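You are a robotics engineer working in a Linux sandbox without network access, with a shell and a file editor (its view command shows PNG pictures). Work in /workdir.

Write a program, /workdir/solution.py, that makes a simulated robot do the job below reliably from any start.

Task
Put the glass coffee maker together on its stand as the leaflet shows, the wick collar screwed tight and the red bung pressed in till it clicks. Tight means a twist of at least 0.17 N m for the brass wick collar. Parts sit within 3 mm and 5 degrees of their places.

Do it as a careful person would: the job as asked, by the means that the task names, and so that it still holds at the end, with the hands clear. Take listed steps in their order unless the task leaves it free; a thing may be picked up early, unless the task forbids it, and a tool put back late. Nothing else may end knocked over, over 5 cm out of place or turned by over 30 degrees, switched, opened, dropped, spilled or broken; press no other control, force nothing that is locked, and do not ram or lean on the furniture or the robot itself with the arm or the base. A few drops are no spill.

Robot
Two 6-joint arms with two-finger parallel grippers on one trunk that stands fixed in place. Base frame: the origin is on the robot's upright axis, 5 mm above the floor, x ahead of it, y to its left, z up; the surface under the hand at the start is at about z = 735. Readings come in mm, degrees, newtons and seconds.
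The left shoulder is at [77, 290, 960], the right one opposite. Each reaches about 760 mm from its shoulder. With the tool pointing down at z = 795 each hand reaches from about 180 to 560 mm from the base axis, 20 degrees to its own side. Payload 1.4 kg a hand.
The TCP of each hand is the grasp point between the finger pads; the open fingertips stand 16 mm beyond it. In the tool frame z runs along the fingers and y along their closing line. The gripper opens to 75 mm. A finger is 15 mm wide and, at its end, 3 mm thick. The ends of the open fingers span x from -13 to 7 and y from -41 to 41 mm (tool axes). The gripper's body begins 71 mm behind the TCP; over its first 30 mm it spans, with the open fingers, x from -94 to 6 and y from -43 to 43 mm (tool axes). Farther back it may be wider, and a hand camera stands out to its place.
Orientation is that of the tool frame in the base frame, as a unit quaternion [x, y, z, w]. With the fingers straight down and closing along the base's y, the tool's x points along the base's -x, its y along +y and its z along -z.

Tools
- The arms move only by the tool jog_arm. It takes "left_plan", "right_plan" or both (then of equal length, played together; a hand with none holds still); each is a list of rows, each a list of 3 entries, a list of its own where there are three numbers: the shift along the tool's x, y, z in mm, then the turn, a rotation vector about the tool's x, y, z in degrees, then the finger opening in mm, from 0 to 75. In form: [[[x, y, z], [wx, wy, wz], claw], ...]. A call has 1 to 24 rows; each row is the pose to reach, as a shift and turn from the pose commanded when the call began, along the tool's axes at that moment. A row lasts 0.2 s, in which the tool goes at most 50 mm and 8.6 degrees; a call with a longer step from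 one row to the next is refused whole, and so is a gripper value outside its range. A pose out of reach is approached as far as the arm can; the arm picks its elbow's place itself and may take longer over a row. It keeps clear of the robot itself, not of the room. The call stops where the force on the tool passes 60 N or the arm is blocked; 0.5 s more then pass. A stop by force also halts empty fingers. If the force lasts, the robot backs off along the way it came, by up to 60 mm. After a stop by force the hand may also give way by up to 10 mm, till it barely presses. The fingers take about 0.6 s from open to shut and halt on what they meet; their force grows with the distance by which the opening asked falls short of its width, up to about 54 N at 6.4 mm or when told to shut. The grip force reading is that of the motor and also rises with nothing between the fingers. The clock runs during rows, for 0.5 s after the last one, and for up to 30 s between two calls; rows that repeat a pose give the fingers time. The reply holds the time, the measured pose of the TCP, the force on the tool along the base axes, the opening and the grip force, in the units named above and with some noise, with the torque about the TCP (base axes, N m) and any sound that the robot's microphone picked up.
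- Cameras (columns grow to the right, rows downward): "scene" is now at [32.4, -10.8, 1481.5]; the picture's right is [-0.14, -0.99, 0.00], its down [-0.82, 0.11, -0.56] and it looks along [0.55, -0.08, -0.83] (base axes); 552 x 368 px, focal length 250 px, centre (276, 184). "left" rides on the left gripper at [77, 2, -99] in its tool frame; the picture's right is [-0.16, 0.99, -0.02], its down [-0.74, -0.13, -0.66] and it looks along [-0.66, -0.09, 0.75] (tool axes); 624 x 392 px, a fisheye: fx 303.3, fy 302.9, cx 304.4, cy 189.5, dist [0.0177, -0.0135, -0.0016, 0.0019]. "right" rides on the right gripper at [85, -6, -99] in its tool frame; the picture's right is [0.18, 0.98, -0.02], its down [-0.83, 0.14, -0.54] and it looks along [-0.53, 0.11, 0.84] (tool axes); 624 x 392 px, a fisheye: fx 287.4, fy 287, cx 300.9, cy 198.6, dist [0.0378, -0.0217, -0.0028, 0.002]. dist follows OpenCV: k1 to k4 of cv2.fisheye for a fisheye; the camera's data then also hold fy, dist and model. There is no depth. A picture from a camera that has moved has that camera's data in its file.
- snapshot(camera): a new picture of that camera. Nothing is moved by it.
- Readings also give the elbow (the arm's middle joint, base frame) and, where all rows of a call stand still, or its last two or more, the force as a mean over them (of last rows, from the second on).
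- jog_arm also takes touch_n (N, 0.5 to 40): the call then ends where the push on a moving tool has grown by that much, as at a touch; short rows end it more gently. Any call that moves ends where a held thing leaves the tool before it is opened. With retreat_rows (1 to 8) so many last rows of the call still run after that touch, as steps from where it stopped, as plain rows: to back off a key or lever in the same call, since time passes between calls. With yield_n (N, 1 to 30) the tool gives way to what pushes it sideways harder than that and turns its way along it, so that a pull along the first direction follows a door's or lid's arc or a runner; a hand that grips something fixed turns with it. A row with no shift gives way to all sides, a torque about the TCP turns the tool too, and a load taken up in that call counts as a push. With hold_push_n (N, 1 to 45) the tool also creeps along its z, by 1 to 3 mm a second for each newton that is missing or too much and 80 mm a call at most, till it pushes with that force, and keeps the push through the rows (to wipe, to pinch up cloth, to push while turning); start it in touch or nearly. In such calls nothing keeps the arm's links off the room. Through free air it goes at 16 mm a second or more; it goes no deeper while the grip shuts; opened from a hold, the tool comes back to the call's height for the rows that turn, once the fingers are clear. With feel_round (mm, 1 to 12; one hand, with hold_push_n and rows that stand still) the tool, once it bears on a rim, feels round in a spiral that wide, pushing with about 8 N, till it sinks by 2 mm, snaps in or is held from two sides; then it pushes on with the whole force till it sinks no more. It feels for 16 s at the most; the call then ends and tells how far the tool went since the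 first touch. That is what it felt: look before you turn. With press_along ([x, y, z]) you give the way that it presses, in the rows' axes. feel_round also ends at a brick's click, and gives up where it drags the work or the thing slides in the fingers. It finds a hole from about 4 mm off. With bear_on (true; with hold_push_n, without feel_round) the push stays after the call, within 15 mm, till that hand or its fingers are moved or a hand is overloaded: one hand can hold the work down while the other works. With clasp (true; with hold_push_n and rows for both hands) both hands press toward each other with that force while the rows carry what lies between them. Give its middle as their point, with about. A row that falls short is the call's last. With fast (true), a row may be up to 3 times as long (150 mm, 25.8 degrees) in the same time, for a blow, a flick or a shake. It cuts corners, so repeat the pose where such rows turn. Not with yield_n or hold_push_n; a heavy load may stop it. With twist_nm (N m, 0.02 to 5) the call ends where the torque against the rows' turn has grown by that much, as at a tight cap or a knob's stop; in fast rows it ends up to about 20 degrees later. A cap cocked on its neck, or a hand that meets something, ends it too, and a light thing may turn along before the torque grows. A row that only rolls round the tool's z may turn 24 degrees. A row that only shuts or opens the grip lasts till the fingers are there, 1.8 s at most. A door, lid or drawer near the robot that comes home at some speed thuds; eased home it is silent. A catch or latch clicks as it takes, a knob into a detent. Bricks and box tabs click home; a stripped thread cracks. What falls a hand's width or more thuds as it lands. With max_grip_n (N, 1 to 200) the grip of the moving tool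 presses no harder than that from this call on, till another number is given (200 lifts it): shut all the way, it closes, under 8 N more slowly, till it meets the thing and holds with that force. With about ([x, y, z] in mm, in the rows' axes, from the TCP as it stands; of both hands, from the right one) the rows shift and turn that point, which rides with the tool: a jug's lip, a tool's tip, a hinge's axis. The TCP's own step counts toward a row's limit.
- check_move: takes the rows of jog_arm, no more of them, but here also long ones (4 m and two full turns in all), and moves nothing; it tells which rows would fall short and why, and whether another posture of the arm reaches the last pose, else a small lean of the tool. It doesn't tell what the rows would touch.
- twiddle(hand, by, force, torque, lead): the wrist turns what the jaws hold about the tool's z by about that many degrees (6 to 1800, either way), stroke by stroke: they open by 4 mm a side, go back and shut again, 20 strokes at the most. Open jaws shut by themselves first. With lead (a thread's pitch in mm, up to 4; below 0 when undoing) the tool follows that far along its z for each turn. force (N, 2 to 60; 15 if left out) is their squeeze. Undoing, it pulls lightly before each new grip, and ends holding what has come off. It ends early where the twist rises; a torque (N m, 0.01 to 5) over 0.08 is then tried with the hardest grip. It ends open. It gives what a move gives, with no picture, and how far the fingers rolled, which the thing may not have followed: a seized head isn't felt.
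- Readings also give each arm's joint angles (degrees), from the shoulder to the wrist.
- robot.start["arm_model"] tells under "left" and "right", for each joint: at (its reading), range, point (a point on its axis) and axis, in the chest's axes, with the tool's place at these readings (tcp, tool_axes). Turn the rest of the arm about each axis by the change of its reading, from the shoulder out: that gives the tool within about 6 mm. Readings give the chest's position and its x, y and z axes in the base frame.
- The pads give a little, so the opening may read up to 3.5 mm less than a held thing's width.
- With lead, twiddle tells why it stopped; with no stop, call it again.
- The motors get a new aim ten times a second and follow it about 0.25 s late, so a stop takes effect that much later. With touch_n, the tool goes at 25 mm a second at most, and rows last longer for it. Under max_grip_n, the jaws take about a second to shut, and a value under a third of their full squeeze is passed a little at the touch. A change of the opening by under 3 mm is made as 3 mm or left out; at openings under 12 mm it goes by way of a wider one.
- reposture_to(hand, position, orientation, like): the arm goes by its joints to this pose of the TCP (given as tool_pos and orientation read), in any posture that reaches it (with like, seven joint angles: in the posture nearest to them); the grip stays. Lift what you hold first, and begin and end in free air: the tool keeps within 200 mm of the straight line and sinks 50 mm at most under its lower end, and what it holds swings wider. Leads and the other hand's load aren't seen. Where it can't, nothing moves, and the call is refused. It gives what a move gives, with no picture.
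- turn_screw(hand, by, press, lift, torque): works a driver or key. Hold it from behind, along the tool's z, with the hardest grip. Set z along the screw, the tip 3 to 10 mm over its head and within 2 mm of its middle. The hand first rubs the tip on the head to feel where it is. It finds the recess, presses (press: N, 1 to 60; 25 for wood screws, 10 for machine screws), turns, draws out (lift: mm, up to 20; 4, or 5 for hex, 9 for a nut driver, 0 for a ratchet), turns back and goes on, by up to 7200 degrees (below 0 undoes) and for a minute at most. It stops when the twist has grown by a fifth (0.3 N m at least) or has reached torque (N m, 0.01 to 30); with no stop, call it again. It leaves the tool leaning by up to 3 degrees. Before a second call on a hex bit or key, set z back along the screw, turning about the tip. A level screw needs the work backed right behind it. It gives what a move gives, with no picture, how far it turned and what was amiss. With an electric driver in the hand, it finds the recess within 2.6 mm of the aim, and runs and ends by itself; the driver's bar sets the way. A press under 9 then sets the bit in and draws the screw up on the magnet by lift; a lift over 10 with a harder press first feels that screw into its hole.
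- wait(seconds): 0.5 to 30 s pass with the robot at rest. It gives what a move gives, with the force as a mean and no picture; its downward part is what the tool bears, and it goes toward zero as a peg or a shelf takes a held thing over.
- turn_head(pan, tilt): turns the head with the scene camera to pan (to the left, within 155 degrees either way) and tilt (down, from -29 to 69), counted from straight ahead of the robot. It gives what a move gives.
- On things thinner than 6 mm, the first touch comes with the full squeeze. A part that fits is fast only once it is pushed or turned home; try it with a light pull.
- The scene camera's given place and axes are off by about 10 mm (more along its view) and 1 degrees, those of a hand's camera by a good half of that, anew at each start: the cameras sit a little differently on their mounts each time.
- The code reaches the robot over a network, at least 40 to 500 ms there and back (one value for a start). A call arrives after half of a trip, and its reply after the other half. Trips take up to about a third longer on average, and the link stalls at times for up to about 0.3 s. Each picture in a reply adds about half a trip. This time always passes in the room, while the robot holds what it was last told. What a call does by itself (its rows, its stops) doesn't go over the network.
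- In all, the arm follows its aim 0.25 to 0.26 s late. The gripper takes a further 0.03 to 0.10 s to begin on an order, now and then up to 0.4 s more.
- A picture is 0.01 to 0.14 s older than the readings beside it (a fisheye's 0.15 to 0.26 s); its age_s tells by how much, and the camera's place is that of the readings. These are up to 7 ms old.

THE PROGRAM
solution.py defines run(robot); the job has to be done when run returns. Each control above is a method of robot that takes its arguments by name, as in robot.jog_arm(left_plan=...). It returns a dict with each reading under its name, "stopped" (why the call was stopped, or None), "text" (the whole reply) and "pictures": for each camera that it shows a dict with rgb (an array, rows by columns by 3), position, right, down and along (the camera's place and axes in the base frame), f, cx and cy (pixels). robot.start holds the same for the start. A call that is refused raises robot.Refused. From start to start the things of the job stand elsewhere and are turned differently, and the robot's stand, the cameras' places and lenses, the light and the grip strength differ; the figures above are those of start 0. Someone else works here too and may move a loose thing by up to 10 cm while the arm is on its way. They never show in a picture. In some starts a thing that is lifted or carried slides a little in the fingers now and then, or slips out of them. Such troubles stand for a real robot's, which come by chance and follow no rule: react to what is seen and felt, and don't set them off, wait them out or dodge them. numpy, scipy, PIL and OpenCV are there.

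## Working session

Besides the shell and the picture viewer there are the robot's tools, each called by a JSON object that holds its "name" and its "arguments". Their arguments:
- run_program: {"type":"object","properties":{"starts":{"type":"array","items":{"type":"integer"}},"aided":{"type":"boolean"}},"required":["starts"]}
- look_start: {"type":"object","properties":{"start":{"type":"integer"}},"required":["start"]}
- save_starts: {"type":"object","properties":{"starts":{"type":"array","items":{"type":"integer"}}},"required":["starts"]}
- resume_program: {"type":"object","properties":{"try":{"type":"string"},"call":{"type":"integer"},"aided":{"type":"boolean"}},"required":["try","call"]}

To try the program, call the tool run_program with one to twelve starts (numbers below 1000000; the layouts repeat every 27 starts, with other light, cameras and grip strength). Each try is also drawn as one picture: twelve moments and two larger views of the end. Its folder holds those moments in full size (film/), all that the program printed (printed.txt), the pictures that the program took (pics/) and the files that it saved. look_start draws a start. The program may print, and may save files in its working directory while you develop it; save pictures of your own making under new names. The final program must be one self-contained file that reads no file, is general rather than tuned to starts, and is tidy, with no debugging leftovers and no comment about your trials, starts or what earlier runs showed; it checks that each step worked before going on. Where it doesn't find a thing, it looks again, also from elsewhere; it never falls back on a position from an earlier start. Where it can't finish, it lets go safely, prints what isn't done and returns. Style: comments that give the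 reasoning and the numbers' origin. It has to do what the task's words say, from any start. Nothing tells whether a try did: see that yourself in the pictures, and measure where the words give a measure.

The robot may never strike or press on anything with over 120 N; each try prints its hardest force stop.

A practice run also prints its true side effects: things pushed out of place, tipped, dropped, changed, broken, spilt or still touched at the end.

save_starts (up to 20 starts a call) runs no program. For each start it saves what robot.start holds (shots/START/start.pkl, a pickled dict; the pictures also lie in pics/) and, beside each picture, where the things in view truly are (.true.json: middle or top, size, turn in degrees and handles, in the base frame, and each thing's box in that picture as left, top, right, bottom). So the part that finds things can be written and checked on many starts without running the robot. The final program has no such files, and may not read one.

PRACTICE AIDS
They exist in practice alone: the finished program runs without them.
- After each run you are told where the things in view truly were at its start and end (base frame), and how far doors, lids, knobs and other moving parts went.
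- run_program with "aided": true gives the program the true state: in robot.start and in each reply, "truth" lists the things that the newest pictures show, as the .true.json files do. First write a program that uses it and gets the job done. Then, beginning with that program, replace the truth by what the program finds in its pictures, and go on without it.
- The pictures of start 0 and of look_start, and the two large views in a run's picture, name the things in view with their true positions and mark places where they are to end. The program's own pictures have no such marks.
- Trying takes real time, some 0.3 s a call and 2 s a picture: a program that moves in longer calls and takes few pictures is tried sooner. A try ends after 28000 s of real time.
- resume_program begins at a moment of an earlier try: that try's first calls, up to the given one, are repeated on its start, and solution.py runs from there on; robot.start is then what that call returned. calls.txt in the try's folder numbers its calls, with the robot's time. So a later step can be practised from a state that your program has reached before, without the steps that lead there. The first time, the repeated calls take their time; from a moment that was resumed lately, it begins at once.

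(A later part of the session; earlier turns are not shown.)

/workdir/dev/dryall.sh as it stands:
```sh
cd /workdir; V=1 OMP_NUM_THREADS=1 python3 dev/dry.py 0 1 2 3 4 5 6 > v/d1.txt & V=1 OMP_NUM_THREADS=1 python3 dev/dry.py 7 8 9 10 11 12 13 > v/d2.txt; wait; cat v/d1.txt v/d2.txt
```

```bash
cd /workdir && cat src/85_handle.py
```

```text
# ----------------------------------------------------------------- handling

# How each part is held: the height above its foot and the depth along the tool's z at which the
# pads meet it, its width there, the opening for the approach, the squeeze (N; glass and rubber get little),
# the lift that frees it, and the hand's pitches, best first. Steep hands don't reach high or far;
# flat ones, beyond 50 degrees, have their camera on the table when they take a low part.
Hold = namedtuple("Hold", "height depth width opening squeeze lift pitches")
HOLDS = {
    "collar": Hold(11.0, 8, 30.0, 52, 200, 35, (0, 15, 30, 42)),
    "burner": Hold(14.0, 8, 52.0, 75, 30, 35, (25, 12, 38, 0, 46)),
    "lamp": Hold(40.0, 8, 30.0, 46, 200, 35, (50, 56, 40, 25, 0)),
    "globe": Hold(107.0, 2, 42.4, 68, 30, 35, (50, 40, 58, 66, 74)),
    "bung": Hold(23.5, 8, 43.0, 66, 9, 35, (36, 44, 26, 50, 15)),
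    "funnel": Hold(154.0, 2, 73.0, 75, 25, 118, (70, 62, 78, 86)),
    "rod": Hold(91.0, 8, 13.2, 30, 25, 48, (44, 50, 56, 62, 68)),
    "lid": Hold(27.0, 8, 22.0, 46, 25, 35, (44, 50, 36, 25)),
}
# Where each part goes: onto which other, the height of its foot in that one's frame when home,
# how much higher it is when its tip is level with the mouth, and the height above which the other's
# edges belong to that mouth; all of these follow from the shapes. Then the push (N) that beds it
# down, and by how many degrees it leans on arrival, because a flatter hand reaches higher.
Seat = namedtuple("Seat", "host height entry mouth push lean")
SEATS = {
    "collar": Seat("burner", 35.0, 3.0, 20.0, 4, 0),
    "lamp": Seat("stand", Stand.PLATE_TOP, 0.0, 12.0, 0, 0),
    "globe": Seat("stand", 75.5, 8.5, 12.0, 2, 0),
    "bung": Seat("globe", 110.5, 14.5, 92.0, 7, 0),
    "funnel": Seat("bung", -73.3, 100.0, 14.0, 3, 0),
    "rod": Seat("funnel", 86.5, 105.5, 140.0, 0, 22),
    "lid": Seat("funnel", 185.4, 6.6, 140.0, 0, 8),
}
HOVER = 20.0    # how far above the mouth a part arrives
Plan = namedtuple("Plan", "score hand pitch")


def hosts(name):
    """The parts that bear this one when it is home, from the top down."""
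    return (SEATS[name].host, *hosts(SEATS[name].host)) if name in SEATS else ()


def neighbours(name):
    """The parts that this one comes near when it is home."""
    return hosts(name) + ("rod",) * (name == "lid")


def hold_for(name, pitch):
    """The lamp's collar can only be had from above; from other sides it is taken by its body."""
    return HOLDS["burner" if name == "lamp" and not -12 < pitch < 66 else name]


def nominal_grip(name, pitch):
    """The part's pose in the tool frame when it is taken as intended."""
    hold, R = hold_for(name, pitch), hand_axes(0, pitch)
    # Fingers that come from below reach up past that spot, so theirs lies lower.
    return inverse(pose((hold.height - 9 * max(R[2, 2], 0)) * UP - hold.depth * R[:, 2], R))


@lru_cache(maxsize=None)
def can_hold(name, pitch):
    """Whether the fingers, at this pitch, meet no wider part of the thing first."""
    fingers = gripper_points(round(hold_for(name, pitch).width))
    return SHAPES[name].distance(apply(inverse(nominal_grip(name, pitch)), fingers)).min() > -1.5


def backed(T, distance):
    return shifted(T, -distance * T[:3, 2])


class Berth(namedtuple("Berth", "position rise lean touching hands pitches tilt heading", defaults=(0, 0, (), HANDS, None, 0, None))):
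    """A place for a part's foot; how high above it the part must be able to come, and its lean there;
    the things that it and the fingers may come near; and the hands and pitches that will do. A part
    that lies has a tilt, and a heading toward which its top points unless that is left to the hand."""

    def tool(self, grip, yaw, height=0.0):
        """The tool's pose, at that yaw, that has the held part so high above the place."""
        side = np.copysign(1, grip_pitch(grip))    # a tilted part is always held from its upper side
        yaw = yaw if self.heading is None else self.heading + 180 * (side < 0)
        tilt = side * self.tilt - self.lean * max(height, 0) / max(self.rise, 1)
        R = turn([0, 0, yaw]) @ turn([0, tilt, 0]) @ turn([0, 0, -hand_yaw(inverse(grip))])
        return pose(self.position + height * UP, R) @ inverse(grip)

    def offsets(self):
        """The hand's yaws that are worth trying, from the arm's own direction. A part is laid down
        across that direction, since only sideways does the wrist lean far enough both ways to right it."""
        return [0] if self.heading is not None else [90, -90] if TOPPLING < self.tilt < 180 else sorted(range(-90, 91, 15), key=abs)


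def flat_berth(position, **options):
    """For leaving a part on something flat: it comes in along the fingers, to just above it."""
    return Berth(position + 6 * UP, **options)


class Handler:
    """Taking parts, putting them down and fitting them together."""

    def __init__(self, rig, sight):
        self.rig, self.sight, self.world = rig, sight, rig.world
        self.missed = []    # the tool's poses in which the part in question could not be had

    # ---- planning

    def stance(self, hand, name, grip, berth):
        """Score and yaw of the best heading for a hand to have a part at a berth, or (-inf, None)."""
        rig, opening, best = self.rig, hold_for(name, grip_pitch(grip)).opening, (-np.inf, None)
        radial = bearing(berth.position - rig.models[hand].base)
        for offset in berth.offsets():
            T = berth.tool(grip, radial + offset)
            postures = [rig.solve(hand, T)]
            for other in (berth.tool(grip, radial + offset, berth.rise), backed(T, 60)):
                postures.append(None if postures[-1] is None else rig.solve(hand, other, postures[0]))
            if postures[-1] is None:
                continue
            room = min(rig.clearance(hand, joints, opening, ("table", name, *berth.touching)) for joints in postures)
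            score = min(room, 20) + min(*map(rig.models[hand].slack, postures), 14) - abs(offset) / 15
            score -= 12 * sum(apart(T, missed)[0] < 8 and apart(T, missed)[1] < 3 for missed in self.missed)
            if room > 3 and score > best[0]:
                best = (score, radial + offset)
            if best[0] > 33 - abs(offset) / 15:
                break
        return best

    def on_host(self, name, T):
        return name not in ("burner", "lamp") and SEATS[name].host in self.world.places and np.linalg.norm(T[:3, 3] - self.home(name)) < 30

    def source(self, name, T=None):
        """The berth from which a part is taken. If it leans a little, the spot where the pads meet it counts."""
        T, hold = self.world.places[name] if T is None else T, HOLDS[name]
        touching = neighbours(name) if self.on_host(name, T) else ()
        if TOPPLING < lean(T) < 165:
            return Berth(T[:3, 3], 35, touching=touching, tilt=lean(T), heading=bearing(T[:3, 2]))
        foot = apply(T, hold.height * UP) - np.copysign(hold.height, T[2, 2]) * UP
        return Berth(foot, hold.lift, touching=touching, tilt=180 * (T[2, 2] < 0))

    def plan(self, name, source, goal):
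        """The best hand and pitch with which to carry a part from one berth to another, or None."""
        plans = [Plan(-np.inf, "", 0)]
        for hand, (rank, pitch) in product(goal.hands, enumerate(goal.pitches or HOLDS[name].pitches)):
            if can_hold(name, pitch) and all(plan.score < 34 - 1.5 * rank for plan in plans):
                grip = nominal_grip(name, pitch)
                score = self.stance(hand, name, grip, source)[0]
                score = min(score, self.stance(hand, name, grip, goal)[0]) if score > -np.inf else score
                plans.append(Plan(score - 1.5 * rank, hand, pitch))
        return max(plans) if max(plans).score > -np.inf else None

    def free_spots(self, name, around):
        """Places on the table with room for a part, the nearest to a point first."""
        world, radius = self.world, SHAPES[name].radius
        inland = PLOT * ndimage.distance_transform_edt(world.top) > radius + 15
        spots = PLOTS[::5, ::5][inland[::5, ::5]] + world.table * UP
        spots = spots[(np.abs(spots - [420, 0, 0])[:, :2] <= [120, 340]).all(1)]    # where a steep hand reaches
        room = np.array([world.clearance(spot[None] + 10 * UP, ignore=("table", name)) for spot in spots]) - radius
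        cost = np.linalg.norm((spots - around)[:, :2], axis=1) - 3 * np.minimum(room, 55)
        return [spots[n] for n in np.argsort(cost) if room[n] > 22]

    def free_berths(self, name, around):
        """Berths on the table for a part, from upright to upside down."""
        spots = self.free_spots(name, np.array([380, np.clip(around[1], -250, 250), 0]))[:48:4]
        for tilt in sorted({*RESTS[name], max(RESTS[name][0], TOPPLING - 8)}):
            yield from (flat_berth(np.r_[spot[:2], resting(name, spot, tilt)[2, 3]], tilt=tilt) for spot in spots)

    def stopover(self, name, goal, reaches):
        """A free berth that passes a test and from which some hand can take the part on to the goal."""
        for spot in self.free_spots(name, goal.position * [0.85, 0.7, 1])[::3] if name not in RACK_FOOT else ():
            if reaches(flat_berth(spot)) and self.plan(name, self.source(name, pose(spot)), goal):
                return flat_berth(spot)
        raise Trouble(f"no hand can bring the {name} to its place")

    # ---- taking and leaving

    def holder(self, name):
        return next((hand for hand, load in self.rig.loads.items() if load[0] == name), None)

    def close_on(self, hand, name, grip, yaw, backs=(25, 0)):
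        """Bring the open fingers round a part and shut them. False if it is not there."""
        rig, hold = self.rig, hold_for(name, grip_pitch(grip))
        # Each look is from nearer and leaves less way to go by dead reckoning.
        for back in backs:
            if not self.sight.confirm(name, [rig.look(hand)]):
                return False
            rig.settle(hand, backed(self.source(name).tool(grip, yaw), back), min(1.2 + back / 10, (hold.opening - hold.width) / 2.5))
        rig.span[hand] = rig.grip(hand, 0, max_grip_n=hold.squeeze)
        if not (-12 if name == "bung" else -4.5) < rig.span[hand] - hold.width < 2:    # the pads give by up to 3.5 mm, rubber more
            return False
        grip = inverse(rig.tool(hand)) @ self.world.places.pop(name)
        grip = spun(grip, hand_yaw(inverse(grip)))               # its y along the closing line
        grip[1, 3] -= apply(grip, hold.height * UP)[1]           # the pads have centred it
        rig.loads[hand] = name, grip
        self.world.loose.discard(name)
        return True

    def pick(self, name, plan):
        """Take a part and lift it, unless it or a neighbour turns out to be elsewhere."""
        rig, hold, hand = self.rig, hold_for(name, plan.pitch), plan.hand
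        self.sight.rest(OTHER[hand])
        grip, source = nominal_grip(name, plan.pitch), self.source(name)
        yaw = self.stance(hand, name, grip, source)[1]
        if yaw is None:
            return
        self.missed.append(source.tool(grip, yaw))
        rig.travel(hand, rig.solve(hand, backed(source.tool(grip, yaw), 60), rig.solve(hand, source.tool(grip, yaw))))
        rig.grip(hand, hold.opening)
        if not self.sight.review(hand, source.tool(grip, yaw)[:3, 3], but=name):
            return
        if not self.close_on(hand, name, grip, yaw):
            rig.grip(hand, hold.opening)
            rig.move(hand, backed(source.tool(grip, yaw), 60), pace=8)
            self.sight.check(name, hand)
            return
        self.missed.clear()
        rig.lift(hand, shifted(rig.tool(hand), source.rise * UP))
        self.sight.measure_grip(hand)

    def release(self, hand):
        """Let go and back out along the fingers."""
        rig, name = self.rig, self.rig.loads[hand][0]
        rig.relax(hand)
        self.world.places[name] = rig.held(hand)
        del rig.loads[hand]
        rig.grip(hand, np.clip(rig.span[hand] + 16, HOLDS[name].opening, OPEN))
        rig.move(hand, backed(rig.tool(hand), 60), pace=8)

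    def bring(self, hand, berth):
        """Carry the held part to where it comes in to a berth; returns the hand's yaw there."""
        rig, (name, grip) = self.rig, self.rig.loads[hand]
        self.sight.rest(OTHER[hand])
        yaw = self.stance(hand, name, grip, berth)[1]
        if yaw is None:
            raise Trouble(f"no room to put the {name} down")
        T = berth.tool(grip, yaw)
        rig.travel(hand, rig.solve(hand, berth.tool(grip, yaw, berth.rise) if berth.rise else backed(T, 55), rig.solve(hand, T)))
        self.sight.measure_grip(hand)
        return yaw

    def set_down(self, hand, berth, yaw):
        rig, (name, grip) = self.rig, self.rig.loads[hand]
        rig.settle(hand, berth.tool(grip, yaw))
        # The arm is soft: an aim 2.5 mm too low presses with less than a newton.
        rig.move(hand, berth.tool(grip, yaw, -8.5), pace=2.5, free=False)
        self.release(hand)
        if berth.tilt < TOPPLING:
            self.world.places[name] = pose([*self.world.places[name][:2, 3], self.world.table if berth.tilt else berth.position[2] - 6])

    def put(self, hand, berth):
        """Leave the held part on the table, unless something has been moved near the berth."""
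        name = self.rig.loads[hand][0]
        yaw = self.bring(hand, berth)
        if self.sight.review(hand, berth.position):
            self.set_down(hand, berth, yaw)
            self.world.loose.add(name)
            if berth.tilt or not self.sight.confirm(name, [self.rig.look(hand)]):
                self.sight.check(name, hand)

    def turn_over(self, name):
        """Stand a fallen part up, or else lay it down so that the next go can."""
        source = self.source(name)
        for berth in self.free_berths(name, source.position):
            if -10 < source.tilt - berth.tilt < 115:
                # At best the hand leans as far one way to take it as the other way to leave it.
                pitches = [side * ((source.tilt + berth.tilt) / 2 + more) for more in sorted(range(-48, 49, 8), key=abs) for side in (1, -1)]
                plan = self.plan(name, source, berth._replace(pitches=pitches))
                if plan:
                    self.pick(name, plan)
                    return self.put(plan.hand, berth) if self.holder(name) else None
        raise Trouble(f"no hand can stand the {name} up again")

    def fetch(self, name, goal):
        """Get a part into a hand that can take it to the goal, by way of a stopover if none can at once."""
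        for _ in range(10):
            hand = self.holder(name)
            if hand:
                self.sight.rest(OTHER[hand])
                grip = self.rig.loads[hand][1]
                suits = hand in goal.hands and (not goal.pitches or np.abs(np.subtract(goal.pitches, grip_pitch(grip))).min() < 7)
                if suits and self.stance(hand, name, grip, goal)[1] is not None:
                    return hand
                self.put(hand, self.stopover(name, goal, lambda berth: self.stance(hand, name, grip, berth)[1] is not None))
                continue
            self.sight.step_back()
            source = self.source(name)
            plan = self.plan(name, source, goal)
            if source.tilt and not plan:
                self.turn_over(name)
            else:
                self.pick(name, plan or self.plan(name, source, self.stopover(name, goal, lambda berth: self.plan(name, source, berth))))
        raise Trouble(f"cannot get hold of the {name}")

    # ---- fitting

    def home(self, name):
        seat = SEATS[name]
        return apply(self.world.places[seat.host], seat.mouth * UP) + (seat.height - seat.mouth) * UP

    def seat_berth(self, name, **options):
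        seat = SEATS[name]
        return Berth(self.home(name), seat.entry + HOVER, seat.lean, neighbours(name), **options)

    def line_up(self, hand, yaw, views, spread):
        """Hold the part just over the mouth, measured against it with the other hand's camera and its own."""
        rig, name = self.rig, self.rig.loads[hand][0]
        seat, berth = SEATS[name], self.seat_berth(name)
        sway = 1.0 if SHAPES[name].height > 50 else 0.5
        for attempt in range(4):
            fit = self.sight.relate(name, rig.held(hand), [spread, spread, spread / 2, sway, sway, 0], seat.host, seat.mouth,
                                    views + [rig.look(hand)], HOLDS[name].height / 2 * UP)
            if not is_good(fit):
                raise Trouble(f"cannot see the {name} over the {seat.host}")
            grip = inverse(rig.tool(hand)) @ fit.T
            rig.loads[hand] = name, grip
            if attempt and np.linalg.norm((fit.T[:3, 3] - berth.position)[:2]) < 1.3:
                return
            rig.settle(hand, berth.tool(grip, yaw, seat.entry + 5), 0.8, grip[:3, 3])
            views, spread = [rig.look(OTHER[hand])], 1.0

    def enter(self, hand, yaw):
        """Get the held part's tip into the mouth. What lands on the rim instead holds the soft arm up."""
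        rig, name = self.rig, self.rig.loads[hand][0]
        seat, berth = SEATS[name], self.seat_berth(name)
        mouth = berth.position + seat.entry * UP
        rig.settle(hand, berth.tool(rig.loads[hand][1], yaw, seat.entry + 10), 2.5)
        views = self.sight.watch(OTHER[hand], [mouth, mouth + 25 * UP], through=hosts(name))
        for _ in range(4):
            self.line_up(hand, yaw, views, 3.0)
            inside = max(seat.entry - 7, -1)
            rig.ease(hand, berth.tool(rig.loads[hand][1], yaw, inside), rows=10)
            if (rig.held(hand)[:3, 3] - berth.position)[2] < inside + 4:
                return
            rig.move(hand, shifted(rig.tool(hand), 8 * UP), pace=3)
            views = [rig.look(OTHER[hand])]
        raise Trouble(f"the {name} does not find the way into the {seat.host}")

    def insert(self, hand):
        """Bring the held part to its seat and lower it in."""
        rig, berth = self.rig, self.seat_berth(self.rig.loads[hand][0])
        yaw = self.bring(hand, berth)
        if not self.sight.review(hand, berth.position):
            raise Trouble("something was moved")
        load = rig.loads[hand]
        try:
            self.enter(hand, yaw)
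            self.sight.rest(OTHER[hand])
            self.lower(hand, yaw)
        except Trouble:
            # Lining up books the arm's own error at this posture to the grip, where it must not stay.
            if hand in rig.loads:
                rig.loads[hand] = load
            raise

    def lower(self, hand, yaw):
        """Let the part that has entered its seat down all the way."""
        rig, (name, grip) = self.rig, self.rig.loads[hand]
        seat, berth = SEATS[name], self.seat_berth(name)
        # The fingers that hold the rod come down on the funnel's rim before the rod is quite home.
        fingers = gripper_points(round(HOLDS[name].opening))
        lowest = next((height for height in range(0, 30) if name != "rod" or
                       self.world.clearance(apply(berth.tool(grip, yaw, height), fingers)) > 2.5), 30)
        for height in sorted({max(seat.entry - depth, lowest) for depth in (20, 55, 110)}, reverse=True):
            rig.move(hand, berth.tool(grip, yaw, height), pace=3.5, free=False)
            if height == 0 and seat.push:
                self.bear(hand, berth.tool(grip, yaw), seat.push, apply(grip, HOLDS[name].height * UP))
            if (rig.held(hand)[:3, 3] - berth.position)[2] > height + 6:
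                rig.lift(hand, berth.tool(grip, yaw, berth.rise))
                raise Trouble(f"the {name} sticks in the {seat.host}")

    def bear(self, hand, T, push, point):
        """Push down for a moment."""
        for force in (*np.linspace(0, push, int(push / 4) + 2)[1:], 0):
            self.rig.follow(hand, [T], 8, -force * UP, point)

    def is_home(self, name, hand):
        """Whether a part that has been let go sits well within the 3 mm and 5 degrees that are allowed."""
        seat, shape, home = SEATS[name], SHAPES[name], pose(self.home(name))
        mouth, pivot = home[:3, 3] + max(seat.entry, 10) * UP, max(seat.entry, 10) * UP
        self.world.places[name], views = home, [self.rig.look(hand)]
        for watcher in (OTHER[hand], hand, None):
            fit = self.sight.relate(name, home, [2, 2, 2.5, 2, 2, 0], seat.host, seat.mouth, views, pivot)
            miss = np.maximum(middle(name, fit.T) - middle(name, home), [-np.inf, -np.inf, 0])    # it cannot be too deep
            if is_good(fit) and np.linalg.norm(miss) < 2.6 and lean(fit.T) < 4:
                return True
            if watcher:
                views += self.sight.watch(watcher, [mouth], through=(name, *hosts(name)))
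        self.world.places[name] = fit.T
        return False
```

```bash
cd /workdir && cat src/90_job.py src/95_run.py
```

```text
# ------------------------------------------------------------------- the job

COLLAR_FOOT = 30.5     # above the burner's, when it is screwed down
STROKE = 106.0         # the wrist rolls 118 degrees either way
THREAD = 1150.0        # the collar seats after three turns
TABLE_PRESS = 22.0     # N; the table then holds the burner with 0.1 N m, twice what the thread runs with
TIGHT = 0.35           # N m; 0.17 are asked, and the reading is good to about 0.06
BUNG_PRESS = 53.0      # N; a push fit may take 42, friction costs a few, and the robot stops at 60
TRIES = 5
FINGERTIP = np.array([0.0, 0.0, 14.2])


class Job:
    """The leaflet's steps."""

    def __init__(self, robot):
        self.world = World()
        self.rig = Rig(robot, self.world)
        self.sight = Sight(self.rig)
        self.handler = Handler(self.rig, self.sight)

    # ---- the wick collar

    def can_screw(self, hand, spot, spare=0):
        """Whether the hand, pointing down, can roll all the way round a burner at this spot."""
        rig, radial = self.rig, bearing(spot - self.rig.models[hand].base)
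        for yaw in np.linspace(-STROKE, STROKE, 9):
            joints = rig.solve(hand, Berth(spot).tool(nominal_grip("lamp", 0), radial + yaw), slack=4 + spare / 3)
            if joints is None or rig.clearance(hand, joints, HOLDS["lamp"].opening, ("burner", "collar", "lamp", "table")) < 14 + spare:
                return False
        return 275 + spare < np.linalg.norm((spot - rig.models[hand].base)[:2]) < 425 - spare

    def workplace(self, name):
        """Have the burner stand where a hand can screw it; returns that hand."""
        handler, places = self.handler, self.world.places
        collar = self.rig.held(handler.holder("collar")) if handler.holder("collar") else places.get("collar", places.get(name))
        hands = sorted(HANDS, key=lambda hand: -SIDE[hand] * collar[1, 3])
        for _ in range(4):
            self.sight.step_back()
            stands = name in places and lean(places[name]) < 5 and places[name][2, 3] < self.world.table + 8
            if stands and self.can_screw(hands[0], places[name][:3, 3]):
                return hands[0]
            for hand in list(self.rig.loads):
                if self.rig.loads[hand][0] != name:
                    self.lay_aside(hand)
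            spots = handler.free_spots(name, np.array([380, 200 * SIDE[hands[0]], 0]))
            spot = next((spot for spot in spots if self.can_screw(hands[0], spot, spare=10)), None)
            if spot is None:
                hands.reverse()
            else:
                handler.put(handler.fetch(name, flat_berth(spot)), flat_berth(spot))
        raise Trouble("no room to screw the collar on")

    def start_collar(self):
        hand = self.workplace("burner")
        self.handler.fetch("collar", self.handler.seat_berth("collar", hands=(hand,), pitches=(0,)))
        if not self.can_screw(hand, self.world.places["burner"][:3, 3]):
            raise Trouble("something was moved into the way")
        self.handler.insert(hand)
        self.run_down(hand, THREAD)

    def roll(self, hand, berth, grip, yaw, pace, press=0.0):
        """Roll the hand about the collar to a yaw (from the arm's own direction)."""
        rig, radial = self.rig, bearing(berth.position - self.rig.models[hand].base)
        start = wrap(hand_yaw(rig.tool(hand)) - radial)
        yaws = radial + np.linspace(start, yaw, int(abs(yaw - start) / 8) + 2)[1:]
        if not rig.follow(hand, [berth.tool(grip, yaw) for yaw in yaws], pace, -press * UP, (0, 0, HOLDS["collar"].depth)):
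            raise Trouble("the hand was stopped while it turned the collar")
        return start - yaw

    def run_down(self, hand, angle):
        """Turn the held collar down its thread, pressing so that the table holds the burner."""
        rig, world, handler = self.rig, self.world, self.handler
        while True:
            berth, grip = Berth(rig.held(hand)[:3, 3]), rig.loads[hand][1]
            for press in (TABLE_PRESS / 2, TABLE_PRESS):
                rig.follow(hand, [berth.tool(grip, hand_yaw(rig.tool(hand)))], 15, -press * UP, (0, 0, HOLDS["collar"].depth))
            angle -= self.roll(hand, berth, grip, -STROKE, 28, TABLE_PRESS)
            self.roll(hand, berth, grip, -STROKE, 15)
            del rig.loads[hand]
            rig.grip(hand, HOLDS["lamp"].opening)
            # From here on the two count as one; the collar is at most 4.5 mm higher than that shape has it.
            world.places.pop("burner", None)
            world.loose.discard("burner")
            world.places["lamp"] = pose(np.r_[berth.position[:2], world.table])
            world.loose.add("lamp")
            berth, grip = Berth(world.places["lamp"][:3, 3] + 2 * UP), nominal_grip("lamp", 0)
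            yaw = STROKE if angle > 0 else 0
            self.roll(hand, berth, grip, yaw, 36)
            rig.adapt(hand)
            if not handler.close_on(hand, "lamp", grip, hand_yaw(rig.tool(hand)), backs=(2,)):
                raise Trouble("lost the collar while turning it")
            if angle <= 0:
                return

    def meeting(self, hand):
        """Where this hand can hold the lamp in the air by its collar while the other takes its body
        from the side: the berth, this hand's yaw, and the other's grip and yaw."""
        rig, other, best = self.rig, OTHER[hand], (-np.inf,)
        R = hand_axes(0, 90)
        side_grip = inverse(pose(11 * UP - 6 * R[:, 2], R))
        for x, y, height in product((340, 370, 400), (90, 130, 170, 210), (150, 175, 200)):
            berth = Berth(np.array([x, y * SIDE[hand], self.world.table + height]))
            across = bearing(berth.position - rig.models[other].base)
            T = berth.tool(side_grip, across)
            postures = [(other, rig.solve(other, T)), (other, rig.solve(other, backed(T, 70)))]
            postures += [(hand, rig.solve(hand, berth.tool(rig.loads[hand][1], across + yaw))) for yaw in self.air_stroke(hand)]
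            if all(joints is not None for _, joints in postures):
                room, safe = (min(rig.clearance(arm, joints, touching=HANDS, wary=wary) for arm, joints in postures) for wary in (False, True))
                score = min(room, 30) + np.clip(safe, 0, 10) + min(*(rig.models[arm].slack(joints) for arm, joints in postures), 12) - height / 50
                best = max(best, (score, berth, across), key=lambda option: option[0]) if room > 12 else best
        if len(best) == 1:
            raise Trouble("no room for both hands at the burner")
        return best[1], best[2], side_grip

    @staticmethod
    def air_stroke(hand):
        """First and last yaw, from that of the other hand, between which the grippers clear each other."""
        return (10, -60) if hand == "left" else (60, -10)

    def twist(self, hand):
        """The torque about the vertical on the hand, as a mean of several readings."""
        return np.mean([self.rig.call("wait", seconds=0.5)[hand + "_wrist_torque"][2] for _ in range(4)])

    def lift_lamp(self):
        """Lift the burner by its collar with a hand that points down; returns that hand."""
        rig, world, handler = self.rig, self.world, self.handler
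        hand = handler.holder("lamp")
        if hand is None or abs(grip_pitch(rig.loads[hand][1])) > 8:
            hand = self.workplace("lamp")
            handler.fetch("lamp", Berth(world.places["lamp"][:3, 3], 35, hands=(hand,), pitches=(0,)))
        self.sight.rest(OTHER[hand])
        self.sight.rise(hand, world.table + 85)
        view, held = rig.look(hand), rig.held(hand)
        lifted, left = (self.sight.fit("burner", T, [2, 2, 2, 0, 0, 0], [view]) for T in (held, pose([*held[:2, 3], world.table])))
        if is_good(left) and left.share > lifted.share:
            rig.loads[hand] = "collar", rig.loads[hand][1] @ pose(COLLAR_FOOT * UP)
            world.places["burner"] = left.T
            world.loose.add("burner")
            raise Trouble("the collar has not caught its thread")
        self.sight.measure_grip(hand)
        return hand

    def take_body(self, hand, side_grip, across):
        """Shut this hand on the body of the burner that hangs from the other."""
        rig, lamp = self.rig, self.rig.held(OTHER[hand])
        for back in (30, 0):
            fit = self.sight.fit("lamp", lamp, [3, 3, 3, 1, 1, 0], [rig.look(hand)])
            if not is_good(fit):
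                raise Trouble("the second hand cannot see the burner")
            lamp = fit.T
            rig.settle(hand, backed(Berth(lamp[:3, 3]).tool(side_grip, across), back), 1.5 + back / 10)
        if abs(rig.grip(hand, 0, max_grip_n=40) - HOLDS["burner"].width) > 4:
            raise Trouble("the second hand missed the burner")

    def stroke(self, hand, berth, yaw, last):
        """Turn the collar in small steps up to the last yaw. True as soon as the twist that is felt says tight."""
        rig, grip, felt = self.rig, self.rig.loads[hand][1], 0.0
        while yaw > last:
            # Against a hard stop the two wrists' springs build up 0.09 N m a degree.
            yaw -= 4 if felt < TIGHT / 2 else 1.5
            rig.follow(hand, [berth.tool(grip, yaw)], 12)
            felt = rig.reply[hand + "_wrist_torque"][2]
            if felt > TIGHT - 0.05 and self.twist(hand) > TIGHT:
                rig.follow(hand, [berth.tool(grip, hand_yaw(rig.tool(hand)) + 2)], 10)
                return True
        return False

    def wrench(self, hand, first, last):
        """Turn the collar stroke after stroke while the other hand holds the burner."""
        rig, load, berth = self.rig, self.rig.loads[hand], Berth(self.rig.held(hand)[:3, 3])
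        for _ in range(int(THREAD / (first - last)) + 2):
            if self.stroke(hand, berth, first, last):
                return
            del rig.loads[hand]
            try:
                rig.grip(hand, HOLDS["lamp"].opening)
                rig.move(hand, berth.tool(load[1], first), pace=30)
                rig.settle(hand, berth.tool(load[1], first), 2)
            finally:
                rig.loads[hand] = load
                rig.grip(hand, 0)
        raise Trouble("the collar does not get tight")

    def screw_collar(self):
        rig = self.rig
        if "lamp" not in self.world.places and not self.handler.holder("lamp"):
            self.start_collar()
        hand = self.lift_lamp()
        berth, across, side_grip = self.meeting(hand)
        other, grip, (first, last) = OTHER[hand], rig.loads[hand][1], across + np.array(self.air_stroke(hand))
        rig.travel(hand, rig.solve(hand, berth.tool(grip, first)))
        if not self.sight.review(hand, berth.position - 130 * UP):    # the other hand's camera hangs that low
            raise Trouble("something was moved")
        rig.grip(other, OPEN)
        rig.travel(other, rig.solve(other, backed(berth.tool(side_grip, across), 70)))
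        try:
            self.take_body(other, side_grip, across)
            self.wrench(hand, first, last)
        finally:
            rig.grip(other, OPEN)
            rig.move(other, backed(rig.tool(other), 70))

    # ---- the burner

    def guide(self, distance):
        """A point of the guide's middle line on the plate, so far before the ring's middle."""
        return apply(self.world.places["stand"], [-distance, 0, Stand.PLATE_TOP])

    def place_lamp(self):
        """Stand the lamp in the mouth of the guide: nearer than 50 mm the fingers would meet the ring."""
        rig, handler = self.rig, self.handler
        hand = handler.fetch("lamp", flat_berth(self.guide(52), pitches=(50, 56)))
        yaw = handler.bring(hand, flat_berth(self.guide(52)))
        if not (self.sight.review(hand, self.guide(52), but="stand") and self.sight.confirm("stand", [rig.look(hand)])):
            raise Trouble("something was moved")
        handler.set_down(hand, flat_berth(self.guide(52)), yaw)
        self.world.loose.discard("stand")

    def pusher(self, R, distance):
        """The tool's pose with these axes whose shut fingertips touch a lamp so far before its place."""
        lamp, ahead = self.guide(distance), self.world.places["stand"][:3, 0]
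        T = pose(lamp - 26 * ahead + 13 * UP - R @ FINGERTIP, R)
        for _ in range(3):
            T = shifted(T, SHAPES["lamp"].distance(apply(T, gripper_points(0)) - lamp).min() * ahead)
        return T

    def push_stance(self, distance):
        """The hand and axes for the push. Only a gripper turned on its side fits between table and ring."""
        rig, options = self.rig, []
        for hand, yaw, pitch, roll in product(HANDS, range(-45, 46, 15), (48, 56), (-90, -70, 70, 90)):
            R = hand_axes(bearing(self.world.places["stand"][:3, 0]) + yaw, pitch) @ turn([0, 0, roll])
            first, last = self.pusher(R, distance + 8), self.pusher(R, -2)
            natural = rig.solve(hand, first @ pose(axes=turn([0, 0, -roll])), slack=-8)
            postures = [None if natural is None else rig.solve(hand, first, natural + [0, 0, 0, 0, 0, -roll])]
            for T in (last, backed(first, 50)):
                postures.append(None if postures[-1] is None else rig.solve(hand, T, postures[0]))
            if postures[-1] is not None:
                room = min(rig.clearance(hand, joints, 0, ("lamp",)) for joints in postures)
                score = 2 * min(room, 9) + min(*map(rig.models[hand].slack, postures), 12) - abs(yaw) / 6
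                options += [(score, hand, R, postures[-1])] * (room > 4)
        if not options:
            raise Trouble("no hand can push the burner in")
        return max(options, key=lambda option: option[0])[1:]

    def slide_lamp(self):
        rig, world, handler = self.rig, self.world, self.handler

        def distance():
            return -apply(inverse(world.places["stand"]), world.places["lamp"][:3, 3])[0]

        if "lamp" in world.loose or handler.holder("lamp"):
            self.place_lamp()
        self.sight.step_back()
        hand, R, posture = self.push_stance(distance())
        rig.grip(hand, 0, max_grip_n=20)
        rig.travel(hand, posture)
        if not self.sight.review(hand, self.guide(110)):
            raise Trouble("something was moved")
        view = rig.look(hand)
        if not (self.sight.confirm("stand", [view]) and self.sight.confirm("lamp", [view])):
            raise Trouble("cannot see the burner on the stand")
        first = self.pusher(R, distance() + 8)
        rig.settle(hand, first)
        rig.move(hand, self.pusher(R, -2), pace=2.5, free=False)
        # The burner slides with about half a newton; three times that is still too little to move the stand.
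        rig.follow(hand, [self.pusher(R, 0)], 2.5, 1.5 * world.places["stand"][:3, 0], FINGERTIP)
        rig.move(hand, self.pusher(R, 30), pace=6)
        rig.move(hand, backed(rig.tool(hand), 30), pace=8)
        if not handler.is_home("lamp", hand):
            raise Trouble("the burner is not under the ring")

    # ---- the glassware

    def assemble(self, name):
        handler, T = self.handler, self.world.places.get(name)
        if T is not None and handler.on_host(name, T):    # an earlier try has left it there
            hand = self.sight.watcher(T[:3, 3])
            self.sight.check(name, hand)
            if handler.on_host(name, self.world.places[name]) and handler.is_home(name, hand):
                return
        hand = handler.fetch(name, handler.seat_berth(name))
        handler.insert(hand)
        handler.release(hand)
        if name != "bung" and not handler.is_home(name, hand):
            raise Trouble(f"the {name} does not sit right")

    def press_bung(self):
        """Press on the bung's top with both fingertips, harder and harder, till it snaps in."""
        rig, world = self.rig, self.world
        self.sight.step_back()
        world.places["bung"] = pose(self.handler.home("bung"))
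        top, tip = apply(world.places["bung"], SHAPES["bung"].height * UP), FINGERTIP + [5.5, 0, 0]
        hand = min(HANDS, key=lambda hand: np.linalg.norm(top - rig.models[hand].base))
        # The steeper the hand, the less the push bends its soft wrist.
        steepest = (hand_axes(bearing(top - rig.models[hand].base), pitch) for pitch in range(10, 50, 3))
        R = next((R for R in steepest if rig.solve(hand, pose(top + 25 * UP - R @ tip, R)) is not None), None)
        if R is None:
            raise Trouble("the bung is out of reach")
        rig.grip(hand, 27)    # the tips then stand midway between the bung's hole and its edge
        above = pose(top + 25 * UP - R @ tip, R)
        rig.travel(hand, rig.solve(hand, above))
        if not self.sight.confirm("bung", [rig.look(hand)]):
            raise Trouble("cannot see the bung in the globe's neck")
        T = pose(apply(world.places["bung"], SHAPES["bung"].height * UP) - R @ tip, R)
        rig.settle(hand, shifted(T, 4 * UP))
        rig.move(hand, shifted(T, -2 * UP), pace=2, free=False)
        T, model = rig.tool(hand), rig.models[hand]
        for force in np.arange(BUNG_PRESS % 4 + 4, BUNG_PRESS + 1, 4):
            # An aim that is 200 mm ahead of the tool counts as a blocked arm, except in a held push.
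            aim, options = model.chain(rig.aim[hand])[0], {}
            if apart(aim, model.chain(rig.motors[hand])[0])[0] > 150:
                options = dict(hold_push_n=float(min(force, 45)), press_along=(-aim[2, :3]).tolist())
                rig.aim_unsure[hand] = True
            if not rig.follow(hand, [T], 14, -force * UP, tip, **options) or "snap" in rig.heard:
                break
        rig.follow(hand, [T], 20)
        for share in (0.4, 1, 1):
            rig.move(hand, between(T, above, share), pace=6, free=rig.tool(hand)[2, 3] > T[2, 3] + 3)
        if "snap" not in rig.heard:
            raise Trouble("the bung has not clicked")
        if not self.handler.is_home("bung", hand):
            raise Trouble("the bung does not sit right")

    # ---- the whole

    def lay_aside(self, hand):
        """Put the held part down safely: back into the rack, or onto a free spot of the table."""
        rig, handler, (name, grip) = self.rig, self.handler, self.rig.loads[hand]
        berths = [handler.source(name, self.world.slots[name])] if name in self.world.slots else []
        berths += handler.free_berths(name, rig.held(hand)[:3, 3])
        berth = next((berth for berth in berths if handler.stance(hand, name, grip, berth)[1] is not None), None)
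        if berth is None:
            raise Trouble(f"no room to put the {name} down")
        if not berth.rise:
            return handler.put(hand, berth)
        yaw = handler.bring(hand, berth)
        grip = rig.loads[hand][1]
        rig.settle(hand, berth.tool(grip, yaw, berth.rise - 12), 0.8, grip[:3, 3])
        rig.ease(hand, berth.tool(grip, yaw, berth.rise - 28), rows=12)
        rig.move(hand, berth.tool(grip, yaw), pace=3.5, free=False)
        handler.release(hand)

    def follow_fall(self, name):
        """Expect a part that has slipped out where it would be if it fell straight down."""
        world, below = self.world, self.world.places[name][:2, 3]
        seated = name not in ("burner", "lamp") and SEATS[name].host in world.places and np.linalg.norm(self.handler.home(name)[:2] - below) < 12
        if world.in_rack(name):
            world.places[name] = world.slots[name]
        elif seated:
            world.places[name] = pose(self.handler.home(name))
        else:
            on_plate = SHAPES["stand"].distance(apply(inverse(world.places["stand"]), [[*below, world.table + 5]]))[0] < 0
            world.places[name] = resting(name, np.r_[below, world.table + Stand.PLATE_TOP * on_plate], RESTS[name][0])
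            world.loose.add(name)

    def recover(self, trouble):
        """Get back to a state from which a step can be tried again."""
        rig = self.rig
        if isinstance(trouble, Dropped):
            self.follow_fall(trouble.name)
        for hand in HANDS:
            if hand not in rig.loads and rig.opening[hand] == 0 and rig.width(hand) > 3:
                rig.relax(hand)
                rig.grip(hand, min(rig.width(hand) + 20, OPEN))
            rig.back_off(hand)
        if isinstance(trouble, Dropped):
            self.sight.step_back()
            self.sight.check(trouble.name)
        self.sight.refresh()

    def attempt(self, text, step):
        """Do a step, with some more tries if it goes wrong. False if it cannot be done."""
        trouble = None
        for _ in range(TRIES):
            try:
                if trouble:
                    self.recover(trouble)
                step()
                return True
            except (Trouble, self.rig.robot.Refused) as error:
                trouble = error
                print(f"{text}: {error}")
        return False

    def withdraw(self):
        for hand in HANDS:
            if hand in self.rig.loads:
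                self.lay_aside(hand)
            if hand in self.rig.loads:
                raise Trouble("something was moved")
        self.sight.step_back()

    def steps(self):
        return [("Finding the parts", self.sight.survey),
                ("Screwing the wick collar tight", self.screw_collar),
                ("Sliding the burner under the ring", self.slide_lamp),
                ("Setting the globe into the ring", lambda: self.assemble("globe")),
                ("Setting the bung into the globe", lambda: self.assemble("bung")),
                ("Pressing the bung in", self.press_bung),
                ("Putting the funnel through the bung", lambda: self.assemble("funnel")),
                ("Putting the filter rod into the funnel", lambda: self.assemble("rod")),
                ("Putting the lid on", lambda: self.assemble("lid"))]


def run(robot):
    job = Job(robot)
    steps = job.steps()
    while steps and job.attempt(*steps[0]):
        steps.pop(0)
    job.attempt("Clearing the hands", job.withdraw)
    print("Not done: " + "; ".join(text for text, _ in steps) + "." if steps else "The coffee maker is put together.")
```

```bash
cd /workdir && cat dev/dry.py dev/dry2.py dev/dry3.py | cut -c1-240; time sh dev/dryall.sh 2>&1 | cut -c1-330
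```

```text
exec(open('/workdir/dev/vw.py').read())
import traceback
STIFFNESS=STIFFNESS*1e9;FRICTION=FRICTION*0;TREMOR=TREMOR*0;BACKLASH=BACKLASH*0
class Stub:
    def __init__(s,r,h): s.hands={h:r.tool(h) for h in HANDS};s.loads={};s.name=h
def fit_shape(shape,start,*a,**k): return Fit(start,0.8,100)
Sight.sighting=lambda s,v,n,f=BASE:(v,f,[])
VERB=os.environ.get('V')
def job_for(s,edit=None):
    st=pickle.load(open(glob.glob(f'runs/01[45]_start{s}')[0]+'/survey.pkl','rb'))[0];E,places,table,clutter=pickle.load(open(f'dev/w{s}.pkl','rb'))
    j=Job(type('R0',(),dict(start=st)));r=j.rig;w=j.world;r.reply=dict(r.reply);r.n=0;r.looks=0;r.rows=0
    for h in HANDS: r.models[h].error[:]=E[h];r.motors[h]=r.aim[h]=r.solve(h,hand_pose(h,*REST))
    w.table=table;w.places={k:v.copy() for k,v in places.items()};w.loose=set(places)-{'funnel','rod'};w.clutter=None if clutter is None else cKDTree(getattr(clutter,'data',clutter))
    w.top=PLOTS[...,0]>270
    w.slots={n:w.places[n] for n in RACK_POSTS}
    feet={name:np.r_[w.places[name][:2,3],w.table] for name in RACK_POSTS}
    w.fixtures=[(RACK_POSTS[name],pose(foot)) for name,foot in feet.items()]+[(RACK_BOARD,pose(foot)) for foot in np.linspace(*feet.values(),3)]
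    if edit: edit(w)
    def jog(h,aims,**o):
        r.n+=1;r.rows+=len(aims);r.motors[h]=r.aim[h]=aims[-1];r.reply[h+'_wrist_torque']=[0,0,1];return True
    def grip(h,o,**k):
        r.opening[h]=float(o);wd=o
        if o==0:
            tip=apply(r.tool(h),[0,0,6]);near=[n for n,T in w.places.items() if n in HOLDS and np.linalg.norm(apply(T,hold_for(n,grip_pitch(spun(inverse(r.tool(h))@T,0))).height*UP)-tip)<12]
            wd=hold_for(near[0],grip_pitch(inverse(r.tool(h))@w.places[near[0]])).width if near else 52 if OTHER[h] in r.loads else 0
        r.reply[h+'_width']=wd;r.n+=1;return wd
    def look(h): r.looks+=1;return Stub(r,h)
    r.jog,r.grip,r.look,r.call=jog,grip,look,lambda *a,**k:r.reply;r.heard='snap'
    return j
NOTES=[]
def note(cls,n,f):
    g=getattr(cls,n)
    def k(s,*a,**kw):
        out=g(s,*a,**kw);t=f(s,out,*a,**kw)
        if t: NOTES.append(t)
        return out
    setattr(cls,n,k)
note(Handler,'pick',lambda s,o,n,p:f'{n}:{p.hand[0]}{p.pitch:.0f}({p.score:.0f})')
note(Handler,'put',lambda s,o,h,p:f'put{p[0][0]:.0f},{p[0][1]:.0f}'+(f'/{p.tilt:.0f}' if p.tilt else ''))
note(Job,'push_stance',lambda s,o,d:f'push:{o[0][0]}')
note(Sight,'watch',lambda s,o,h,p,count=2,*a,**k:f'w{len(o)}' if len(o)<count else '')
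note(Handler,'release',lambda s,o,h:(f'drop{(s.world.places["rod"][2,3]-s.home("rod")[2]):.0f}' if 'rod' in s.world.places and s.world.places['rod'][2,3]>s.world.table+100 and 'lid' in s.world.loose else ''))
_ex=Rig.explore
def ex(*a):
    t=time.time();w=_ex(*a);NOTES.append(f'RRT{w and len(w)}/{time.time()-t:.1f}s');return w
Rig.explore=staticmethod(ex)
_route=Rig.route
def route(s,h,goal):
    w=_route(s,h,goal)
    if w is None and VERB:
        M=s.models[h]
        for q in (s.motors[h],goal): T=M.true_chain(q)[0];print('  noway',h,q.round(),T[:3,3].round(),'room %.1f'%s.clearance(h,q),s.width(h),list(s.loads.values())[0][0] if s.loads else '')
        print('  ',{k:v[:2,3].round().tolist() for k,v in s.world.places.items()},s.tool(OTHER[h])[:3,3].round())
    return w
Rig.route=route
def dry(s,edit=None):
    j=job_for(s,edit);NOTES.clear();t=time.time();w=j.world;P=w.places['stand']
    try:
        for text,step in j.steps()[1:]: step()
    except Exception as e:
        NOTES.append('FAIL '+text+': '+repr(e))
        if not isinstance(e,Trouble) or VERB: print(' < '.join(f'{f.name}:{f.lineno}' for f in traceback.extract_tb(e.__traceback__)[::-1]))
    print(s,P[:2,3].round(),round(bearing(P[:3,0])),f'{time.time()-t:.0f}s calls {j.rig.n} rows {j.rig.rows} looks {j.rig.looks}',*NOTES,flush=True)
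if __name__=='__main__':
    for s in sys.argv[1:]: dry(int(s))
exec(open('/workdir/dev/dry.py').read().split("if __name__")[0])
def shake(seed):
    def f(w):
        g=np.random.default_rng(seed)
        names=['stand'] if seed%2==0 else list(g.choice(sorted(w.loose-{'stand'}),3,replace=False))
        for n in names:
            for _ in range(200):
                T=spun(shifted(w.places[n],g.uniform(50,100)*heading(g.uniform(0,360))),g.uniform(-20,20))
                P=apply(T,SHAPES[n].edges(np.array([0,0,500.]),8)[0])
                if w.clearance(P,ignore=('table',n))>8 and P[:,0].min()>262 and min(np.linalg.norm(P[:,:2]-w.places[k][:2,3],axis=1).min() for k in RACK_POSTS)>45: w.places[n]=T;MOVED.append(f'{n}@{T[0,3]:.0f},{T[1,3]:.0f}');break
    return f
MOVED=[]
if __name__=='__main__':
  for seed in map(int,sys.argv[1:]):
    MOVED.clear();print('seed',seed,end=' ');dry(seed//2%14,shake(seed));print('     ',*MOVED,flush=True)
exec(open('/workdir/dev/dry.py').read().split("if __name__")[0])
ORDER=['lamp','globe','bung','funnel','rod','lid']
def case(name,seed):
    g=np.random.default_rng(seed);j=job_for(seed%14);w=j.world;H=j.handler;NOTES.clear();t=time.time()
    if name in ORDER:
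        for n in ('collar','burner'): del w.places[n];w.loose.discard(n)
        for n in ORDER[:ORDER.index(name)]: w.places[n]=pose(H.home(n));w.loose-={n,'stand'}
    tilt=g.choice([x for x in RESTS[name] if x])
    while True:
        T=resting(name,np.array([g.uniform(300,570),g.uniform(-330,330),w.table]),tilt,g.uniform(0,360))
        if w.clearance(apply(T,SHAPES[name].surface),ignore=('table',name))>0: break
    w.places[name]=T;w.loose.add(name)
    try:
        if name in('lamp','burner'): j.workplace(name)
        elif name=='collar': H.fetch(name,flat_berth(H.free_spots(name,np.array([380,200,0]))[0]))
        else: H.fetch(name,H.seat_berth(name))
    except Exception as e:
        NOTES.append('FAIL '+repr(e))
        if not isinstance(e,Trouble): traceback.print_exc()
    print(name,seed,middle(name,T)[:2].round(),tilt,round(bearing(T[:3,2])),'gap %.0f'%w.clearance(apply(T,SHAPES[name].surface),ignore=('table',name)),f'{time.time()-t:.0f}s',*NOTES,flush=True)
if __name__=='__main__':
    for s in range(int(sys.argv[2]),int(sys.argv[3])): case(sys.argv[1],s)
0 [ 537. -137.] 22 31s calls 245 rows 2059 looks 106 burner:r25(32) put340,220 collar:l0(28) put360,-80 lamp:r50(27) push:r globe:l50(34) bung:r36(34) funnel:r70(34) rod:r44(34) drop1 lid:r44(34)
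1 [ 509. -149.] -25 32s calls 229 rows 1944 looks 95 collar:l0(33) put340,-80 lamp:l50(25) push:l globe:l50(34) bung:l50(23) funnel:r70(34) rod:r44(34) drop1 lid:r44(31)
2 [533. -97.] 33 33s calls 230 rows 1941 looks 95 collar:l0(19) put360,-60 lamp:r50(25) push:r globe:l50(34) bung:r36(34) funnel:r70(34) rod:r44(34) drop1 lid:r44(33)
3 [507.  11.] -18 31s calls 230 rows 1941 looks 95 collar:l0(25) put320,20 lamp:l50(27) push:l globe:l50(34) bung:l36(34) funnel:r70(34) rod:r44(34) drop1 lid:l44(34)
4 [492.  -1.] 33 32s calls 245 rows 1999 looks 104 burner:l25(33) put380,220 collar:l0(34) put320,-60 lamp:r50(27) push:r globe:l50(34) bung:l36(34) funnel:r70(34) rod:r44(34) drop1 lid:r44(34)
5 [497. -99.] -10 36s calls 244 rows 2034 looks 104 burner:l25(34) put360,240 collar:l0(32) put320,-60 lamp:l50(23) push:l globe:l50(34) RRT5/2.7s bung:r36(34) funnel:r70(34) rod:r44(34) drop1 lid:r44(32)
6 [517.   2.] -4 31s calls 230 rows 1935 looks 95 collar:l0(34) put340,20 lamp:l50(25) push:l globe:l50(34) bung:l36(34) funnel:r70(34) rod:r44(34) drop1 lid:l44(34)
7 [513. -68.] 32 30s calls 230 rows 1927 looks 95 collar:l0(28) put340,-20 lamp:r50(26) push:r globe:l50(34) bung:r36(34) funnel:r70(34) rod:r44(34) drop1 lid:r44(34)
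8 [ 498. -109.] 37 38s calls 245 rows 2073 looks 102 burner:l25(34) put420,280 collar:l0(28) put360,-40 lamp:r50(27) push:r globe:l50(34) RRT6/2.2s bung:r36(34) funnel:r70(34) rod:r44(34) drop1 lid:r44(32)
9 [491.  14.] -15 32s calls 231 rows 1967 looks 95 collar:l0(30) put320,60 lamp:l50(22) push:l globe:l50(34) bung:r36(33) funnel:r70(34) rod:r44(34) drop1 lid:l44(34)
10 [485. -18.] -19 35s calls 244 rows 2067 looks 104 burner:l25(33) put360,320 collar:l0(25) put320,40 lamp:l50(26) push:l globe:l50(34) bung:r36(34) funnel:r70(34) rod:r44(34) drop1 lid:r44(34)
11 [490.  59.] 10 38s calls 262 rows 2188 looks 113 burner:l25(32) put360,280 collar:l42(27) put300,100 collar:l0(34) put320,0 lamp:r50(25) push:l globe:l50(34) bung:r36(34) funnel:r70(34) rod:r44(34) drop1 lid:l44(34)
12 [518. -33.] -16 33s calls 244 rows 2034 looks 104 burner:l25(33) put400,180 collar:l0(29) put340,0 lamp:l50(24) push:l globe:l50(34) bung:r36(34) funnel:r70(34) rod:r44(34) drop1 lid:r44(34)
13 [479.  95.] -7 31s calls 230 rows 1958 looks 95 collar:l0(32) put320,0 lamp:l50(25) push:l globe:l50(34) bung:l36(34) funnel:r70(34) rod:r44(34) drop1 lid:l44(34)
real	3m57.254s
user	7m40.973s
sys	0m0.261s
```

```bash
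cd /workdir && (OMP_NUM_THREADS=1 python3 dev/dry2.py 0 2 4 6 8 10 12 14 16 18 20 48 > v/e1.txt & OMP_NUM_THREADS=1 python3 dev/dry2.py 22 24 26 28 30 32 34 36 38 40 42 44 > v/e2.txt; wait); cat v/e1.txt v/e2.txt | sed 's/calls.*looks [0-9]*//' | cut -c1-250 | grep -A1 FAIL; cat v/e1.txt v/e2.txt | grep -c seed
```

```text
seed 2 1 [490. -89.] -13 107s  collar:l0(33) put320,-40 lamp:r50(24) push:l globe:l50(34) FAIL Setting the bung into the globe: Trouble('no hand can bring the bung to its place')
      stand@490,-89
--
seed 6 3 [465.  75.] -23 26s  collar:l0(13) FAIL Sliding the burner under the ring: Trouble('no hand can bring the lamp to its place')
      stand@465,75
--
seed 20 10 [423.  -2.] -34 28s  burner:l25(33) put360,320 collar:l0(25) FAIL Sliding the burner under the ring: Trouble('no hand can bring the lamp to its place')
      stand@423,-2
seed 48 10 [428. -57.] -19 30s  burner:l25(33) put360,320 collar:l0(25) FAIL Sliding the burner under the ring: Trouble('no hand can bring the lamp to its place')
      stand@428,-57
24
```

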